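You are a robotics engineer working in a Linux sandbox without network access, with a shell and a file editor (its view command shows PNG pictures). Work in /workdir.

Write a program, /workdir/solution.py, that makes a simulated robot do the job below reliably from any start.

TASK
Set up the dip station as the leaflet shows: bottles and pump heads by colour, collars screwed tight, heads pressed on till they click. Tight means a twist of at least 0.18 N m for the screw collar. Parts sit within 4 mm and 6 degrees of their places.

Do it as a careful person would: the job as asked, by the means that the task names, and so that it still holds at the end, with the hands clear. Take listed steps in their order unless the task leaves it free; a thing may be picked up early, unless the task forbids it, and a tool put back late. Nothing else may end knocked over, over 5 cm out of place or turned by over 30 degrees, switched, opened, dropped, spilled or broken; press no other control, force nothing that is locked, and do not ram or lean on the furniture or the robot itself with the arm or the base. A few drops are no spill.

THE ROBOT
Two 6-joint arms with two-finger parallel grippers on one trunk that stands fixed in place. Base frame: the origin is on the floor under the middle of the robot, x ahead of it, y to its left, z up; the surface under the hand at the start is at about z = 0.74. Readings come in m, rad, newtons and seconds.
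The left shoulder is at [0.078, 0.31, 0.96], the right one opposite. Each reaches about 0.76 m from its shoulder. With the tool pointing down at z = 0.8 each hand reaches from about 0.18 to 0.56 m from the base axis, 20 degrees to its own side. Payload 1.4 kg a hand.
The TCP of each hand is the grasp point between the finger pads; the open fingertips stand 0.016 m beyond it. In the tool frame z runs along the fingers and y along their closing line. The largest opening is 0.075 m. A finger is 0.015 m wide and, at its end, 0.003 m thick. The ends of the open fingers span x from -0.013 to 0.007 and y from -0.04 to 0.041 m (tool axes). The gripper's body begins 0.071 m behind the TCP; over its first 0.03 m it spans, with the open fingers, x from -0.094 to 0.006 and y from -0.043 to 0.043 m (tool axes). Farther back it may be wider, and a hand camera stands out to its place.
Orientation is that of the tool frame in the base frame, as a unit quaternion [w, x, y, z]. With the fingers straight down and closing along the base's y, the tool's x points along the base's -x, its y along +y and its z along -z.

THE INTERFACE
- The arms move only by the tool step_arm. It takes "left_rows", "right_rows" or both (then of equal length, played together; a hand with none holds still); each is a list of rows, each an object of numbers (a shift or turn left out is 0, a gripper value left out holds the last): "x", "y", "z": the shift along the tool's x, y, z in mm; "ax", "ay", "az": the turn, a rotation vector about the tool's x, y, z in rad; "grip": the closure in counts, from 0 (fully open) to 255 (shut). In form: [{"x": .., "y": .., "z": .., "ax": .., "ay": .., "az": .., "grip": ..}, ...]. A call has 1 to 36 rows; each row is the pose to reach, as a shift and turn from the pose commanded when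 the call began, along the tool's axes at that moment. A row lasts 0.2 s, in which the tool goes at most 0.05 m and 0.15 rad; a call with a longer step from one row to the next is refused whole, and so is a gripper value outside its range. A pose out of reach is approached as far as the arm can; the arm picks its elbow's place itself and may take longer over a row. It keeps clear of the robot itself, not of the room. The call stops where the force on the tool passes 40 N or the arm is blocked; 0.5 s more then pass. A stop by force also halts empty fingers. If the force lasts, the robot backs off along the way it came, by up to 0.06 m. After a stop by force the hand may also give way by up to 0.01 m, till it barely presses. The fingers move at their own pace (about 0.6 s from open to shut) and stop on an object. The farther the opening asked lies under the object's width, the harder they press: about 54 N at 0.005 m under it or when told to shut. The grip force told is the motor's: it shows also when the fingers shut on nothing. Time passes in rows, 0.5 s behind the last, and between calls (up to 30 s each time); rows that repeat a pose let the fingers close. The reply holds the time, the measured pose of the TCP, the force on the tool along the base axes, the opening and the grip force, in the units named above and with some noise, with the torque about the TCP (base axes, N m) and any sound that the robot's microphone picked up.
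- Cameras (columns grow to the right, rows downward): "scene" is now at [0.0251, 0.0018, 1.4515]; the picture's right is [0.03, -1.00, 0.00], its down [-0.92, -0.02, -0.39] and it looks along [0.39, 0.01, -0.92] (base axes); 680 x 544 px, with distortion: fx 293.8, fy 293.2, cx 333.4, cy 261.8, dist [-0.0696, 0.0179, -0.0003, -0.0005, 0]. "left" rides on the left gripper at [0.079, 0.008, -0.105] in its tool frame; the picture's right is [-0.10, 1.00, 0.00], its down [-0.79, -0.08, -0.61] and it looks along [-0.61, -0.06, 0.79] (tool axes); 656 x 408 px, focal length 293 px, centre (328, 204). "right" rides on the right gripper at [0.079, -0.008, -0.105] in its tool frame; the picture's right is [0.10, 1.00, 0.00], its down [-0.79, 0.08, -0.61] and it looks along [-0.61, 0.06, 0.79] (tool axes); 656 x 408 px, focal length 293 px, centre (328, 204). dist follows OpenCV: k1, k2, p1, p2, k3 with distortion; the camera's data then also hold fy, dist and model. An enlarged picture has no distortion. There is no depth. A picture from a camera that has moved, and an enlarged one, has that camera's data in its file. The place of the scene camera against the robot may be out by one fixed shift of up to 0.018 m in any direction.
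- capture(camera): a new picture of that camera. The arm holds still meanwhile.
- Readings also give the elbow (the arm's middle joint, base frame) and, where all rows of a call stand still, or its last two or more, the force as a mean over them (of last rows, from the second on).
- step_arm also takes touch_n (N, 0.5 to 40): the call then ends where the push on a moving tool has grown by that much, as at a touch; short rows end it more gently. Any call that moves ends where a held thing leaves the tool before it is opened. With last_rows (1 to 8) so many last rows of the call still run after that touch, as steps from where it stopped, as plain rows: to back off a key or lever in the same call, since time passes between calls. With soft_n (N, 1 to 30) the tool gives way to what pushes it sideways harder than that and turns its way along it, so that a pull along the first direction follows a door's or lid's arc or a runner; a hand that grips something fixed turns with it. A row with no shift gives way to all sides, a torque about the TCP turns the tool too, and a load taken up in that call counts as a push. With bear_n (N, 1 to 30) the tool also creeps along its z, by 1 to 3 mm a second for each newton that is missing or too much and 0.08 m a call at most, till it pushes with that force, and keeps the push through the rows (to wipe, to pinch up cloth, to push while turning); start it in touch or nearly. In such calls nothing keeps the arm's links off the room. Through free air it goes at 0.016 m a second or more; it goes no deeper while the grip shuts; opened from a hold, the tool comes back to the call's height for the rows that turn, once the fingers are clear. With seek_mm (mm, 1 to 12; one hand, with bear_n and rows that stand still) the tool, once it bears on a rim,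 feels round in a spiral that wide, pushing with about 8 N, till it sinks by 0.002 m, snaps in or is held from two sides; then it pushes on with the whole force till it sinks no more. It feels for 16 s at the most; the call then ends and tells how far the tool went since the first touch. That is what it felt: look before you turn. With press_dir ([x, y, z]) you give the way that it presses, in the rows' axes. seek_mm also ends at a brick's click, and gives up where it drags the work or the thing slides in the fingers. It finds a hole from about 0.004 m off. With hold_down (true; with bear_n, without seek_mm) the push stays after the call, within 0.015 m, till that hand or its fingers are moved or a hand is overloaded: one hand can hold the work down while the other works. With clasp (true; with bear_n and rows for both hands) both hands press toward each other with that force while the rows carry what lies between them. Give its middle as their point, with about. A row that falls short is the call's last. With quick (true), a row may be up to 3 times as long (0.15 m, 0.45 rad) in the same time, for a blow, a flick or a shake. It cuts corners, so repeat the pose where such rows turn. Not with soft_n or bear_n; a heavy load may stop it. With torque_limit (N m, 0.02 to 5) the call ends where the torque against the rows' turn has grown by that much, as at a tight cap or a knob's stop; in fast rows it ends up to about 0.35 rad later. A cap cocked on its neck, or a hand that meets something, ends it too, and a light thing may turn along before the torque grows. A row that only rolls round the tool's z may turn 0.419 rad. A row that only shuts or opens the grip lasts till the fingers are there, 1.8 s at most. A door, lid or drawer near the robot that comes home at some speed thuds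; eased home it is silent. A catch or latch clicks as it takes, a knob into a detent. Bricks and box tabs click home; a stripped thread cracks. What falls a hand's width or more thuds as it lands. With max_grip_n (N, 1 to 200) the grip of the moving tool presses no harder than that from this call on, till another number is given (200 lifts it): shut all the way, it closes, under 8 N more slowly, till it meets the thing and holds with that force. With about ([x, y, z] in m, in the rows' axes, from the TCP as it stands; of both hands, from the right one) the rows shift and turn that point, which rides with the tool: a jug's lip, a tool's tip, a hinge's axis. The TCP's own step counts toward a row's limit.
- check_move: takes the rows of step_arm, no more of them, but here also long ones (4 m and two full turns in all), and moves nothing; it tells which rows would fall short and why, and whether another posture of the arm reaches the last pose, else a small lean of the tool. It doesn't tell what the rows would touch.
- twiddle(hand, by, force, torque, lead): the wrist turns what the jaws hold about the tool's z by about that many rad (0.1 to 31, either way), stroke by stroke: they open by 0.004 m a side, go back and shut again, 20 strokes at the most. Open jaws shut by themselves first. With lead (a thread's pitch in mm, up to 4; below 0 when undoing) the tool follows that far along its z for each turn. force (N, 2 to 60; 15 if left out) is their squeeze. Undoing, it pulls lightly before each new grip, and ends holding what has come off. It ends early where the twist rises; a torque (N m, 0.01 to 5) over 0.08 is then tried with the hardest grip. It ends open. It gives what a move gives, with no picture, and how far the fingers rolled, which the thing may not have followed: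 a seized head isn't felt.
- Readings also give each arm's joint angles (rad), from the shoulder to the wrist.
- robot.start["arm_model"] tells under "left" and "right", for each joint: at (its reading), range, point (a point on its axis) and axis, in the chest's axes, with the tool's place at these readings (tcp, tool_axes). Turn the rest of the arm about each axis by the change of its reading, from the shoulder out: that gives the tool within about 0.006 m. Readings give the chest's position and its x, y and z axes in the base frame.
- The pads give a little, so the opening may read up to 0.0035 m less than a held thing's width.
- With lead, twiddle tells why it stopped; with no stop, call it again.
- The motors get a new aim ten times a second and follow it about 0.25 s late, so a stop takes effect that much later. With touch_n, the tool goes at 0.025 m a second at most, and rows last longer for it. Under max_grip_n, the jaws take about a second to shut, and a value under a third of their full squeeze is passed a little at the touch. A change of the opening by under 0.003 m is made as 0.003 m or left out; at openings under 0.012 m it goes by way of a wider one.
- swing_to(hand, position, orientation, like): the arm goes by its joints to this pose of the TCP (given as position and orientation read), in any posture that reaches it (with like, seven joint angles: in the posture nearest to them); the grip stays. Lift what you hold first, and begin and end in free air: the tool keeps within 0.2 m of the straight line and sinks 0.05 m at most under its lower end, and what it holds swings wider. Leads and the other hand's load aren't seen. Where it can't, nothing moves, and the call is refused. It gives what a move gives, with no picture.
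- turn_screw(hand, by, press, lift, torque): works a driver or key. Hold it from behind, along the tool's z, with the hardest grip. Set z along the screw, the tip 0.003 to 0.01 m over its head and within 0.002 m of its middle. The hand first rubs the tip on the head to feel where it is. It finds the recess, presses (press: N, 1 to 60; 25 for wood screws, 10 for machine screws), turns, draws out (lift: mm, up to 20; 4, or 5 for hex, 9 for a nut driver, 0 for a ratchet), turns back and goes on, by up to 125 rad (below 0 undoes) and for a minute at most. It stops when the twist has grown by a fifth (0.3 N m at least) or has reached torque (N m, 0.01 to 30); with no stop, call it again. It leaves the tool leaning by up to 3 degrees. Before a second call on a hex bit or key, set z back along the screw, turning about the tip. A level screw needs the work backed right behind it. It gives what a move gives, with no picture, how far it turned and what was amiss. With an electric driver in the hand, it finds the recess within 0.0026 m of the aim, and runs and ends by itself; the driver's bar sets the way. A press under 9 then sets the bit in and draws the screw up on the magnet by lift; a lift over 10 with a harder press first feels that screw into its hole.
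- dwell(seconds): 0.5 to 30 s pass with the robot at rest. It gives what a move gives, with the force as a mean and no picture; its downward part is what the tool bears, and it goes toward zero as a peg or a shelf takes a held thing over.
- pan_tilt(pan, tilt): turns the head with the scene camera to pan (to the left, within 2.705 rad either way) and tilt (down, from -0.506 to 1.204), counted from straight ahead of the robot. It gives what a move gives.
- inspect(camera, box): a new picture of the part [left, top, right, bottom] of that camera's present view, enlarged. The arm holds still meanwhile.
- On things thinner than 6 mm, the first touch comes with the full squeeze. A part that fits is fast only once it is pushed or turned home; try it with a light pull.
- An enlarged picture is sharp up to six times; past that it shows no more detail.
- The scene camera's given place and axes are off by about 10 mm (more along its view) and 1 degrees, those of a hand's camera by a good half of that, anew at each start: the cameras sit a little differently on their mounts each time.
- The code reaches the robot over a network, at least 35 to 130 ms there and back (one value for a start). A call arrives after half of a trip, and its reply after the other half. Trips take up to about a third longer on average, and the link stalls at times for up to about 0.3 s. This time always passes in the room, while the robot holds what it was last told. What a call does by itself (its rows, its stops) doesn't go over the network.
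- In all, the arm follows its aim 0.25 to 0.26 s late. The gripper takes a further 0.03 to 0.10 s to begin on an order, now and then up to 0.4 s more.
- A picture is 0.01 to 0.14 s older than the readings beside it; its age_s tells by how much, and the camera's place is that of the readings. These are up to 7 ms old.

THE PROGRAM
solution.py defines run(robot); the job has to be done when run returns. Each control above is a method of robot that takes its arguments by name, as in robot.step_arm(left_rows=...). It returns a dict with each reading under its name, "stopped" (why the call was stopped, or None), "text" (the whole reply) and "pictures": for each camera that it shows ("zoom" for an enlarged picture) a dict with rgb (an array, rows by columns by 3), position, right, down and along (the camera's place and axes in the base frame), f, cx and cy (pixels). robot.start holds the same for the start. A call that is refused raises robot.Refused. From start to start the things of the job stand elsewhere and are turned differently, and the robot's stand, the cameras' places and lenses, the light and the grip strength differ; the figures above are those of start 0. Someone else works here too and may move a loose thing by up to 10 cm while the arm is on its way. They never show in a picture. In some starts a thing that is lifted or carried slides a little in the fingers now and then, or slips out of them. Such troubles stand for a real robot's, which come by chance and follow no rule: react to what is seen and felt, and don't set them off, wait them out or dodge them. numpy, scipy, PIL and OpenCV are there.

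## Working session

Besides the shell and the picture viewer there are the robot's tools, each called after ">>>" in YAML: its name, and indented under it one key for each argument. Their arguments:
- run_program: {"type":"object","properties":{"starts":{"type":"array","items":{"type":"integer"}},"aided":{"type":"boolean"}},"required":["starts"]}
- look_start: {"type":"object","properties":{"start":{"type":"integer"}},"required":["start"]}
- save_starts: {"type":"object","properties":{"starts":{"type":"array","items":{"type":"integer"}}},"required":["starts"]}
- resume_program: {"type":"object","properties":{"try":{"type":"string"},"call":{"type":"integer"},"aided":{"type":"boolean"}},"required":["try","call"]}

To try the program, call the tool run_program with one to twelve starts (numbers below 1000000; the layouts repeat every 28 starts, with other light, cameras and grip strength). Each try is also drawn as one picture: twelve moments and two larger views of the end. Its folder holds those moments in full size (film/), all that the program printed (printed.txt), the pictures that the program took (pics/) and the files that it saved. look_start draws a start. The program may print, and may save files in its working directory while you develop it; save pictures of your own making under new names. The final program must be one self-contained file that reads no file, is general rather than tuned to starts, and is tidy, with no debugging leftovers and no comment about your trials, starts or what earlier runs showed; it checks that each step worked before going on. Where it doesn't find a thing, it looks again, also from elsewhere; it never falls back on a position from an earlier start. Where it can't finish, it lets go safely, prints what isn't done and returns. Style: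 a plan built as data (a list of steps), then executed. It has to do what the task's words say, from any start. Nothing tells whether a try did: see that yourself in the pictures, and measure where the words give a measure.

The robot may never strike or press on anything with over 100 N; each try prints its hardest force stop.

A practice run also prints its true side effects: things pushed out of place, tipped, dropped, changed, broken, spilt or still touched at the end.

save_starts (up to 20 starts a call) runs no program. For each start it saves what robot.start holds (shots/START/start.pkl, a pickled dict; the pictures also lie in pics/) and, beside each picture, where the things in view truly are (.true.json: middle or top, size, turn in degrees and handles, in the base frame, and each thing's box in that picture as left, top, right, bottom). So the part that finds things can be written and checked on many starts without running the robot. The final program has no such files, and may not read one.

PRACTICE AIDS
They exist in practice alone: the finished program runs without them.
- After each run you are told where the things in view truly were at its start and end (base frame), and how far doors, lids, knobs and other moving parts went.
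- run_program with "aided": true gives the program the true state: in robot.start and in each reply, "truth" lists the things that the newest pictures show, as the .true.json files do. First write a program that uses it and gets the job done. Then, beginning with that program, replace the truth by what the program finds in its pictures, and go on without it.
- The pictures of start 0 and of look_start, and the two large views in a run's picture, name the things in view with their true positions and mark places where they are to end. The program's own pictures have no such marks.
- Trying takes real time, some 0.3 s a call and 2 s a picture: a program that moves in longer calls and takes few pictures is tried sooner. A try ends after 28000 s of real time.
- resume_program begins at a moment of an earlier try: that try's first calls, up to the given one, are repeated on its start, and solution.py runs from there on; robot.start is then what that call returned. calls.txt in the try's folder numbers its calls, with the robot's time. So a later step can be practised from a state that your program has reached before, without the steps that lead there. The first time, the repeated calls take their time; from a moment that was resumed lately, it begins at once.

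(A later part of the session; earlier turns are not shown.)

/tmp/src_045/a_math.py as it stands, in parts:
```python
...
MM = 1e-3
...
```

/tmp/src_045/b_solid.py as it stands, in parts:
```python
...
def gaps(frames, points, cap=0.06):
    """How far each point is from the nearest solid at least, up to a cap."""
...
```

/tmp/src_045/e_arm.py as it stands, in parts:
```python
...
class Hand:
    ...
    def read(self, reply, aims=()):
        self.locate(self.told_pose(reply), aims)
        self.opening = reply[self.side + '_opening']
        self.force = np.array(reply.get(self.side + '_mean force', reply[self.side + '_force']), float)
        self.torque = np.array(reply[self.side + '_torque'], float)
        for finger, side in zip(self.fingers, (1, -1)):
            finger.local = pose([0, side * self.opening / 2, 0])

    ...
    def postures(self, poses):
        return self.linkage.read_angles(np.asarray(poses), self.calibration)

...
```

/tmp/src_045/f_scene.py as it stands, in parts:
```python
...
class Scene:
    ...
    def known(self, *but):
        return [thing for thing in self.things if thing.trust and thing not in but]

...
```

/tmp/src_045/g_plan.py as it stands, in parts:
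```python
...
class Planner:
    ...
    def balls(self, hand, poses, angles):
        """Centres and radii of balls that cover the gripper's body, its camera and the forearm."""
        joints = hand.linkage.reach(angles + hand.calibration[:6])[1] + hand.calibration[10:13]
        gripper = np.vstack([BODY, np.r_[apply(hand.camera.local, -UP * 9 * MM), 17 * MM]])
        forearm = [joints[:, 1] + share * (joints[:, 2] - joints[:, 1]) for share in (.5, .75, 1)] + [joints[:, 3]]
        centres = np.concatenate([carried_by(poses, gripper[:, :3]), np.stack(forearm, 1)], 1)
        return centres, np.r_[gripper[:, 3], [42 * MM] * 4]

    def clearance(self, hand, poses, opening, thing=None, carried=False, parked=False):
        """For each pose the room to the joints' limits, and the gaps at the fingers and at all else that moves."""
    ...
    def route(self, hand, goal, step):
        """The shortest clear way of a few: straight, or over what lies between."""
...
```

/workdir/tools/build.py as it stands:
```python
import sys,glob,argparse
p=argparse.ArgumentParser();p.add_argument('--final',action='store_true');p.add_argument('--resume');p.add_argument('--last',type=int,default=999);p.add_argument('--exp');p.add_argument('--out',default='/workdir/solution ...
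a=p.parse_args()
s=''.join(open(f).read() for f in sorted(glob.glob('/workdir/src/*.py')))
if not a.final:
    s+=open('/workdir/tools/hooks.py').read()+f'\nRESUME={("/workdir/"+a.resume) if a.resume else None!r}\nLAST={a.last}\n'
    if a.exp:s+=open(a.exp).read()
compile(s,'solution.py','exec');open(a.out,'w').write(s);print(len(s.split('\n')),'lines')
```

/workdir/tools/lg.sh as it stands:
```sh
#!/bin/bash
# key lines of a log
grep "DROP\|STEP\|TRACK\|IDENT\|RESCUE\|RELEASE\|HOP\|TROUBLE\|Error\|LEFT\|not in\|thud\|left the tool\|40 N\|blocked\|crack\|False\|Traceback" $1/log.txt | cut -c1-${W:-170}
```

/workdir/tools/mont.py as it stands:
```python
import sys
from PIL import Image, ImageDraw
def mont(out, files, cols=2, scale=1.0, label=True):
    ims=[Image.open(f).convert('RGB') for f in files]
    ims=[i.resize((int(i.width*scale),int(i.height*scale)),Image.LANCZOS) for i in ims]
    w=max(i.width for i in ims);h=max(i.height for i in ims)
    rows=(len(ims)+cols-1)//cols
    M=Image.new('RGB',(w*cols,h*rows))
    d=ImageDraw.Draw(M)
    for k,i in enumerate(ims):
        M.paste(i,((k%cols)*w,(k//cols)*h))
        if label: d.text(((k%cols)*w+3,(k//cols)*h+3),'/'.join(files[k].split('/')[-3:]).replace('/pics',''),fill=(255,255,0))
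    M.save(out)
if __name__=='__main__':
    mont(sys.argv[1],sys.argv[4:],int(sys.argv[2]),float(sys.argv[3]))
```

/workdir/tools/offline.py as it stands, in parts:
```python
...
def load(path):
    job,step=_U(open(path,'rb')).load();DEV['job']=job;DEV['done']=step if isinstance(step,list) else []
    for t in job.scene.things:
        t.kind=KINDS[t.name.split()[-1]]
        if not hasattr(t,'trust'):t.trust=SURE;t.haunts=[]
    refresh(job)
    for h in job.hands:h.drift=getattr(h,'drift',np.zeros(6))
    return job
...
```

```bash
cd /workdir && awk -F'[][ ]' '$2>=509 && $2<=520' runs/047_start30/log.txt | cut -c1-200; cat > /tmp/a1.py <<'EOF'
exec(open('/workdir/tools/offline.py').read())
L=pickle.load(open('runs/047_start30/log.pkl','rb'))
job=load('runs/047_start30/ck_0493.pkl');sc=job.scene
for l in L:
    if 509<=l['call']<=514: print(l['call'],l['side'],l['name'],l['pose'][:3,3]*1e3,l['pose'][:3,2].round(2).tolist(),l['force'],l['angles'].round(2).tolist())
l=[l for l in L if l['call']==512][0];h=sc.hands[1]
c,r=job.planner.balls(h,l['pose'][None],l['angles'][None])
for t in sc.known():
    g=gaps([t],c[0],.2)-r;print(t.name,t.position/MM,round(g.min()/MM),g.argmin(),c[0][g.argmin()]/MM)
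EOF
python /tmp/a1.py; ls runs/047_start30/film
```

```text
[510 1183s]   look right  0.76 847 [ 0.5 -0.5 -0.   0.  -0.1  0.1]  0.4s
[511 1183s]   look right zoom 0.92 897 [-0.   0.2  0.2 -0.1 -0.   0.1]  0.3s
[511 1183s] IDENTIFIED pump 1 of 24 0.53 112 c-0.00 False tilt 89 [ -49.6 -107.2   20.6] err [-67.7  49.4 -72.5] yaw 5.7 tilt 0
[511 1183s] RESCUE pump right w 16 tool z [0.02, 0.68, -0.73] slant -0.25 [-3.   0.8 89.4]
[512 1196s]    robot: right stopped in row 20 (right hand): the force on the tool passed its limit at 40 N (the readings are from after the stop); the commanded pose is now the measured one ['stops so
[512 1196s] TROUBLE the right hand was stopped on its way: stopped in row 20 (right hand): the force on the tool passed its limit at 40 N (the readings are from after the stop); the commanded pose is 
[513 1198s]    robot: right  ['stops so far: 1, the hardest at 40 N']
[514 1198s]    robot: left  ['stops so far: 1, the hardest at 40 N']
[514 1198s] STEP 8 put a pump into the middle bottle
[514 1198s] RESCUE pump right w 16 tool z [0.02, 0.68, -0.73] slant -0.25 [-3.   0.8 89.4]
[515 1203s]    robot: right  ['stops so far: 1, the hardest at 40 N']
[516 1203s]   look right  0.80 785 [-0.  -0.9  1.  -0.  -0.1 -0.2]  0.8s
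[516 1203s]   confirm pump False 0.15 18 w0.04 m0.95  moved [0. 0. 0. 0. 0. 0.] err [-67.7  49.4 -72.5] yaw -7.3 tilt 0
[516 1203s] TROUBLE the pump isn't where it was
[517 1205s]    robot: right  ['stops so far: 1, the hardest at 40 N']
[518 1206s]    robot: left  ['stops so far: 1, the hardest at 40 N']
[518 1206s] STEP 8 put a pump into the middle bottle
[518 1206s] TRACK pump [558.2 -12.  765. ]
[519 1213s]    robot: right  ['stops so far: 1, the hardest at 40 N']
[520 1213s]   look right  0.74 1211 [ 0.  -0.3 -0.3 -0.3  0.1 -0.1]  0.4s
509 right step_arm [ 340.  -250.   981.5] [-0.01, -0.0, -1.0] [ 2.   0.5 -0.2] [0.29, 0.08, 1.49, 1.55, -0.04, -0.48]
510 right capture [ 340.  -250.   981.5] [-0.01, -0.0, -1.0] [ 2.   0.5 -0.2] [0.29, 0.08, 1.49, 1.55, -0.04, -0.48]
511 right inspect [ 340.5 -250.5  981.5] [-0.0, -0.0, -1.0] [ 2.   0.5 -0.2] [0.28, 0.08, 1.49, 1.55, -0.04, -0.49]
512 right step_arm [553.6 -64.8 807.5] [0.04, 0.67, -0.74] [ 0.7 -0.2  1.9] [0.33, 0.83, 1.18, 0.73, -0.7, -1.42]
513 right step_arm [554.2 -64.5 807.6] [0.04, 0.67, -0.74] [0.9 0.4 1.4] [0.33, 0.83, 1.18, 0.73, -0.7, -1.42]
514 left step_arm [ 459.5  371.3 1006.8] [0.41, -0.58, -0.71] [-0.   0.2  0.3] [0.4, 0.32, 1.18, 1.45, 0.77, 1.26]
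station [628.9   1.7 739.6] 61 29 [ 587.4 -193.   834.1]
rack [ 656.5 -298.2  740.3] 28 29 [ 587.4 -193.   834.1]
red bottle [627.3  86.5 746.2] 96 18 [552.5 -52.  919.9]
yellow bottle [628.8   2.2 746.3] 43 6 [566.1 -83.4 892.3]
green bottle [631.2 -82.8 746.1] 21 0 [ 574.8 -103.4  874.7]
pan [560.4  -0.2 746. ] 66 29 [ 587.4 -193.   834.1]
collar [453.5 -78.8 740.1] 86 4 [ 521.6 -115.   861.6]
collar [ 558.9 -330.   740. ] 103 28 [ 570.1 -193.6  853.9]
collar [ 581.5 -250.6  740. ] 59 29 [ 587.4 -193.   834.1]
red head [ 370.5 -214.2  740.1] 138 24 [ 535.4 -112.3  922.7]
yellow head [ 461.1 -348.   740.1] 156 28 [ 570.1 -193.6  853.9]
green head [ 443.3 -194.7  740. ] 84 4 [ 521.6 -115.   861.6]
pump [628.1  88.3 758.4] 128 18 [552.5 -52.  919.9]
pump [ 574.8 -106.7  757.3] 64 29 [ 587.4 -193.   834.1]
pump [632.8 -81.1 758.2] 31 0 [ 574.8 -103.4  874.7]
00_0s.png
01_46s.png
02_87s.png
03_131s.png
04_191s.png
05_271s.png
06_456s.png
07_635s.png
08_867s.png
09_1038s.png
10_1242s.png
11_1448s.png
```

```bash
cd /workdir && cat > /tmp/a1.py <<'EOF'
exec(open('/workdir/tools/offline.py').read())
L={l['call']:l for l in pickle.load(open('runs/047_start30/log.pkl','rb'))}
job=load('runs/047_start30/ck_0514.pkl');sc=job.scene;h=sc.hands[1]
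h.frame.local=L[511]['pose'];h.angles=L[511]['angles']
print(L[515]['pose'][:3,3]/MM, L[515]['force'])
path=job.planner.route(h,L[515]['pose'],.03);A=h.postures(path)
c,r=job.planner.balls(h,path,A)
for i,p in enumerate(path):
    g=[(round((gaps([t],c[i],.2)-r).min()/MM),t.name,int((gaps([t],c[i],.2)-r).argmin())) for t in sc.known()]
    print(i+1,p[:3,3]/MM,A[i].round(2).tolist(),sorted(g)[:2])
print(h.linkage.limits.round(2).tolist())
EOF
python /tmp/a1.py | tail -14; grep -n "^51[0-6] " runs/047_start30/calls.txt
```

```text
7 [ 418.9 -180.8  917.3] [0.38, 0.21, 1.58, 1.07, -0.16, -0.79] [(148, 'green bottle', 18), (148, 'pump', 18)]
8 [ 430.1 -170.8  908.1] [0.38, 0.24, 1.59, 1.0, -0.19, -0.84] [(140, 'green bottle', 6), (140, 'pump', 18)]
9 [ 441.3 -160.8  899. ] [0.38, 0.27, 1.59, 0.94, -0.22, -0.89] [(131, 'green bottle', 6), (131, 'yellow bottle', 6)]
10 [ 452.5 -150.9  889.8] [0.38, 0.31, 1.58, 0.89, -0.26, -0.94] [(122, 'green bottle', 6), (122, 'yellow bottle', 6)]
11 [ 463.6 -140.9  880.7] [0.38, 0.35, 1.57, 0.84, -0.3, -0.99] [(113, 'green bottle', 6), (113, 'yellow bottle', 6)]
12 [ 474.8 -130.9  871.5] [0.37, 0.4, 1.55, 0.79, -0.35, -1.05] [(104, 'green bottle', 0), (104, 'yellow bottle', 6)]
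13 [ 486.  -121.   862.3] [0.37, 0.45, 1.53, 0.76, -0.4, -1.1] [(92, 'green bottle', 0), (95, 'yellow bottle', 6)]
14 [ 497.2 -111.   853.2] [0.36, 0.5, 1.49, 0.73, -0.45, -1.15] [(79, 'green bottle', 0), (86, 'yellow bottle', 6)]
15 [ 508.4 -101.1  844. ] [0.35, 0.56, 1.45, 0.71, -0.5, -1.21] [(67, 'green bottle', 0), (77, 'yellow bottle', 6)]
16 [519.6 -91.1 834.8] [0.35, 0.62, 1.4, 0.71, -0.56, -1.26] [(54, 'green bottle', 0), (67, 'yellow bottle', 6)]
17 [530.8 -81.1 825.7] [0.34, 0.69, 1.33, 0.71, -0.61, -1.32] [(41, 'green bottle', 0), (58, 'yellow bottle', 6)]
18 [542.  -71.2 816.5] [0.33, 0.77, 1.24, 0.74, -0.67, -1.38] [(31, 'green bottle', 0), (43, 'rack', 29)]
19 [553.2 -61.2 807.3] [0.33, 0.85, 1.14, 0.77, -0.72, -1.44] [(20, 'green bottle', 0), (25, 'rack', 29)]
[[-2.58, -1.54, -0.21, -1.3, -1.54, -2.06], [3.02, 2.06, 2.81, 1.78, 1.54, 2.06]]
510:510 1183.3 s capture
511:511 1183.9 s inspect
512:512 1196.5 s step_arm
513:513 1197.5 s step_arm
514:514 1198.5 s step_arm
515:515 1203.1 s step_arm
516:516 1203.2 s capture
```

View /workdir/runs/047_start30/ov_0516_r.jpg

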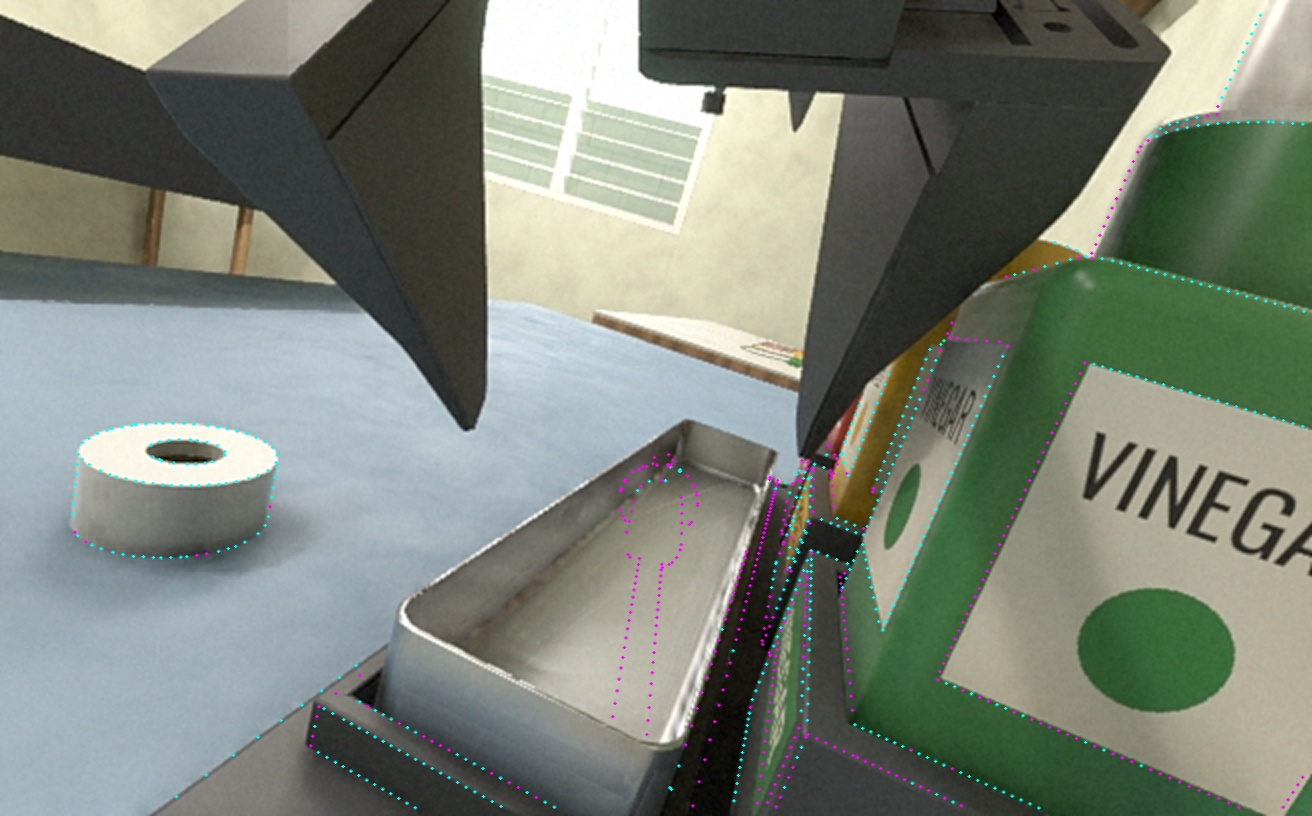

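```bash
cd /workdir && cat >> /tmp/a1.py <<'EOF'
print('gaps', [ [v.round(4).tolist() for v in job.planner.clearance(h,L[515]['pose'][None],o,sc.pumps[1])] for o in (.075,.03)])
EOF
python /tmp/a1.py | tail -1; for s in 28 31 35; do echo "== $s"; tools/lg.sh runs/047_start$s | awk '/DROP (pump|green head)/{f=1} f' | grep -v "STEP\|no grasp" | cut -c1-165 | awk 'NR<=26'; done
```

```text
gaps [[[0.4722], [0.0004], [0.018]], [[0.4722], [0.0169], [0.018]]]
== 28
[285 539s] DROP pump 6 19 [ 638.6 -147.4  884.2]
[286 540s]    robot: right  ['heard: thud, thud']
[287 542s] TROUBLE the pump slipped out of the fingers
[292 548s] TRACK pump [634.4 -94.1 765. ]
[298 554s] IDENTIFIED pump 23 of 120 0.78 226 c0.25 True tilt 85 [  13.2 -167.1    3.7] err [ 3.7  1.6 -0.5] yaw 2.2 tilt 87
[298 554s] HOP pump right lean 60 True [622.2   1.9 758.2] tilt 0>0
[311 602s] DROP pump 2 18 [ 648.8 -280.9  884.2]
[313 605s] TROUBLE the pump slipped out of the fingers
[318 611s] TRACK pump [ 642.6 -229.9  765. ]
[324 617s] TRACK pump [ 660. -140.  765.]
[330 625s] IDENTIFIED pump 1 of 1 0.77 57 c-0.00 False tilt 82 [ -54.  -107.2   12.4] err [-116.2   75.3   10.9] yaw -4.2 tilt 87
[330 625s] HOP pump right lean 50 True [624.4 -83.1 758.1] tilt 0>0
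[362 674s]   confirm pump False 0.36 83 w0.27 m0.81  moved [0. 0. 0. 0. 0. 0.] err [1.5 0.3 0.2] yaw 1.0 tilt 0
[369 688s] RESCUE pump left w 9 tool z [0.25, -0.2, -0.95] slant 0.23 [  0.   0. 144.]
[373 698s]   confirm pump False 0.20 24 w0.03 m1.00  moved [0. 0. 0. 0. 0. 0.] err [-59.9  52.2 -70.8] yaw 5.3 tilt 0
[373 698s] TROUBLE the pump isn't where it was
[377 705s] TRACK pump [561.9  -9.9 765. ]
[385 718s] TRACK pump [644.  50. 839.]
[393 743s] IDENTIFIED pump 6 of 120 0.86 147 c0.09 True tilt 85 [114.3 159.    3.8] err [ 1.7 -0.3  0.1] yaw -4.7 tilt 85
[397 780s] TRACK pump [678.2  82.9 765. ]
[403 789s] IDENTIFIED pump 6 of 61 0.78 166 c0.12 True tilt 85 [113.9 159.1   3.8] err [0.9 0.1 0.1] yaw -5.0 tilt 85
[407 814s] TRACK pump [677.3  83.4 765. ]
[413 822s] IDENTIFIED pump 9 of 61 0.79 164 c0.13 True tilt 85 [113.9 159.3   3.8] err [0.8 0.4 0.1] yaw -5.1 tilt 85
[417 847s] TRACK pump [677.2  83.7 765. ]
[423 856s] IDENTIFIED pump 6 of 61 0.78 163 c0.13 True tilt 85 [114.3 159.1   3.8] err [ 1.9 -0.3  0.9] yaw -4.3 tilt 85
[427 880s] TRACK pump [679.5  82.2 765. ]
== 31
[236 398s] DROP pump 14 19 [616.8 -20.9 884.5]
[237 400s]    robot: right  ['heard: thud, thud']
[238 401s] TROUBLE the pump slipped out of the fingers
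[243 408s] TRACK pump [611.   34.4 765. ]
[251 420s] IDENTIFIED pump 10 of 120 0.88 91 c0.16 False tilt 87 [ 41.4 193.2   9.4] err [-2.5  0.9  2.3] yaw 7.0 tilt 85
[251 420s] HOP pump right lean 70 True [609.8 -14.5 758.2] tilt 0>0
[265 469s] DROP pump 2 18 [ 621.4 -297.   886.3]
[267 472s] TROUBLE the pump slipped out of the fingers
[272 478s] TRACK pump [ 622.2 -243.9  765. ]
[278 488s] IDENTIFIED pump 34 of 60 0.90 303 c0.59 True tilt 85 [-152.4 -181.3    3.4] err [-1.3 -1.1  0.1] yaw -3.9 tilt 85
[278 488s] HOP pump right lean 60 True [ 607.1 -100.   758.2] tilt 0>0
[290 523s] DROP pump 2 16 [ 619.4 -340.3  878.2]
[293 527s]    robot: right stopped in row 6 (right hand): the held thing left the tool; the commanded pose is now the measured one ['heard: thud']
[293 527s] TROUBLE the pump slipped out of the fingers
[298 534s] TRACK pump [ 610.  -191.3  765. ]
[304 542s] TRACK pump [ 560. -274.  743.]
[310 552s] IDENTIFIED pump 49 of 120 0.88 417 c0.75 True tilt 85 [ -23.4 -357.2    3.5] err [ 0.9 -0.4 -0.1] yaw 1.3 tilt 85
[312 585s] HOP pump right lean 130 False [346.8  66.8 743.1] tilt 85>85
[322 604s]    robot: right stopped in row 5 (right hand): the held thing left the tool; the commanded pose is now the measured one 
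[322 604s] TROUBLE the pump slipped out of the fingers
[327 610s] TRACK pump [ 548. -188.  765.]
[333 618s] IDENTIFIED pump 24 of 121 0.92 419 c0.78 True tilt 85 [-156.5 -178.7    3.3] err [ 0.4 -0.6 -0.2] yaw -1.0 tilt 85
[333 618s] RESCUE pump right w 16 tool z [0.27, -0.03, -0.96] slant 0.26 [ 0.  0. 92.]
[347 670s] RELEASE pump [ 422.8 -251.8  747.4] tilt 90 lean 10
[360 692s] HOP pump right lean 70 False [400.  195.2 743.1] tilt 85>85
[385 731s] HOP pump left lean 80 True [607.  -99.9 758.1] tilt 85>0
== 35
[240 426s] DROP pump 1 18 [ 619.9 -315.9  888. ]
[241 427s]    robot: right  ['heard: thud']
[242 429s] TROUBLE the pump slipped out of the fingers
[247 435s] TRACK pump [ 611.8 -260.5  765. ]
[253 443s] IDENTIFIED pump 11 of 61 0.89 422 c0.36 False tilt 0 [  22.  -299.7    9.9] err [ 2.3  0.3 -0.6] yaw 4.1 tilt 0
[253 443s] HOP pump right lean 60 True [604.1 -99.7 758. ] tilt 0>0
[288 511s] HOP pump right lean 60 True [605.8 -14.3 758.2] tilt 0>0
[316 557s] HOP collar right lean 20 False [ 440. -180.  740.] tilt 0>0
[331 581s] DROP collar 1 11 [ 495.7 -279.8  772.7]
[333 584s] TROUBLE the collar slipped out of the fingers
[338 590s] TRACK collar [ 472.7 -235.1  765. ]
[344 599s] IDENTIFIED collar 73 of 121 0.99 258 c0.69 True tilt 0 [-105.5 -265.7    0.4] err [-0.5 -0.7  0.4] yaw -0.7 tilt 0
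[344 599s] HOP collar right lean 50 True [605.9 -14.3 862.2] tilt 0>0
[387 681s] HOP collar right lean 40 True [604.4 -99.7 862.1] tilt 0>0
[420 728s] HOP collar right lean 20 False [ 440. -180.  740.] tilt 0>0
[442 759s] HOP collar left lean 40 True [609.6  71.  862.1] tilt 0>0
[469 803s] HOP yellow head right lean 50 True [608.  -13.6 908.3] tilt 0>0
[482 830s] DROP yellow head 21 35 [ 513.9 -167.8  877.2]
[483 832s]    robot: right  ['heard: thud']
[484 833s] TROUBLE the yellow head slipped out of the fingers
[489 839s] TRACK yellow head [ 522.8 -127.5  765. ]
[495 847s] IDENTIFIED yellow head 15 of 60 0.94 270 c0.71 True tilt 0 [ -87.9 -154.8    0.3] err [-0.4 -0.5 -0.2] yaw -0.3 tilt 0
[495 847s] HOP red head right lean 0 False [ 440. -180.  740.] tilt 0>0
[508 889s] DROP red head 3 12 [ 404.1 -279.7  768.6]
[510 892s] TROUBLE the red head slipped out of the fingers
[515 898s] TRACK red head [ 412.  -239.5  765. ]
```

```bash
cd /workdir && ls runs/047_start33/ov_03[89]* runs/047_start33/ov_04[4-6]* | tr '\n' ' ' | sed 's/runs.047_start33.//g'; python tools/mont.py view/m.jpg 3 0.45 $(ls runs/047_start33/ov_039[0-9]*| head -3) $(ls runs/047_start33/ov_044[5-9]* runs/047_start33/ov_0450* | head -3)
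```

```text
ov_0382_r.jpg ov_0383_r.jpg ov_0385_r.jpg ov_0386_r.jpg ov_0388_r.jpg ov_0390_l.jpg ov_0391_l.jpg ov_0393_l.jpg ov_0394_l.jpg ov_0396_l.jpg ov_0397_l.jpg ov_0399_l.jpg ov_0440_r.jpg ov_0441_r.jpg ov_0443_r.jpg ov_0444_r.jpg ov_0446_r.jpg ov_0447_r.jpg ov_0449_r.jpg ov_0450_r.jpg ov_0452_l.jpg ov_0453_l.jpg ov_0455_l.jpg ov_0456_l.jpg ov_0458_l.jpg ov_0459_l.jpg ov_0461_l.jpg ov_0462_l.jpg ov_0464_l.jpg ov_0466_r.jpg ov_0467_r.jpg ov_0469_r.jpg 
```

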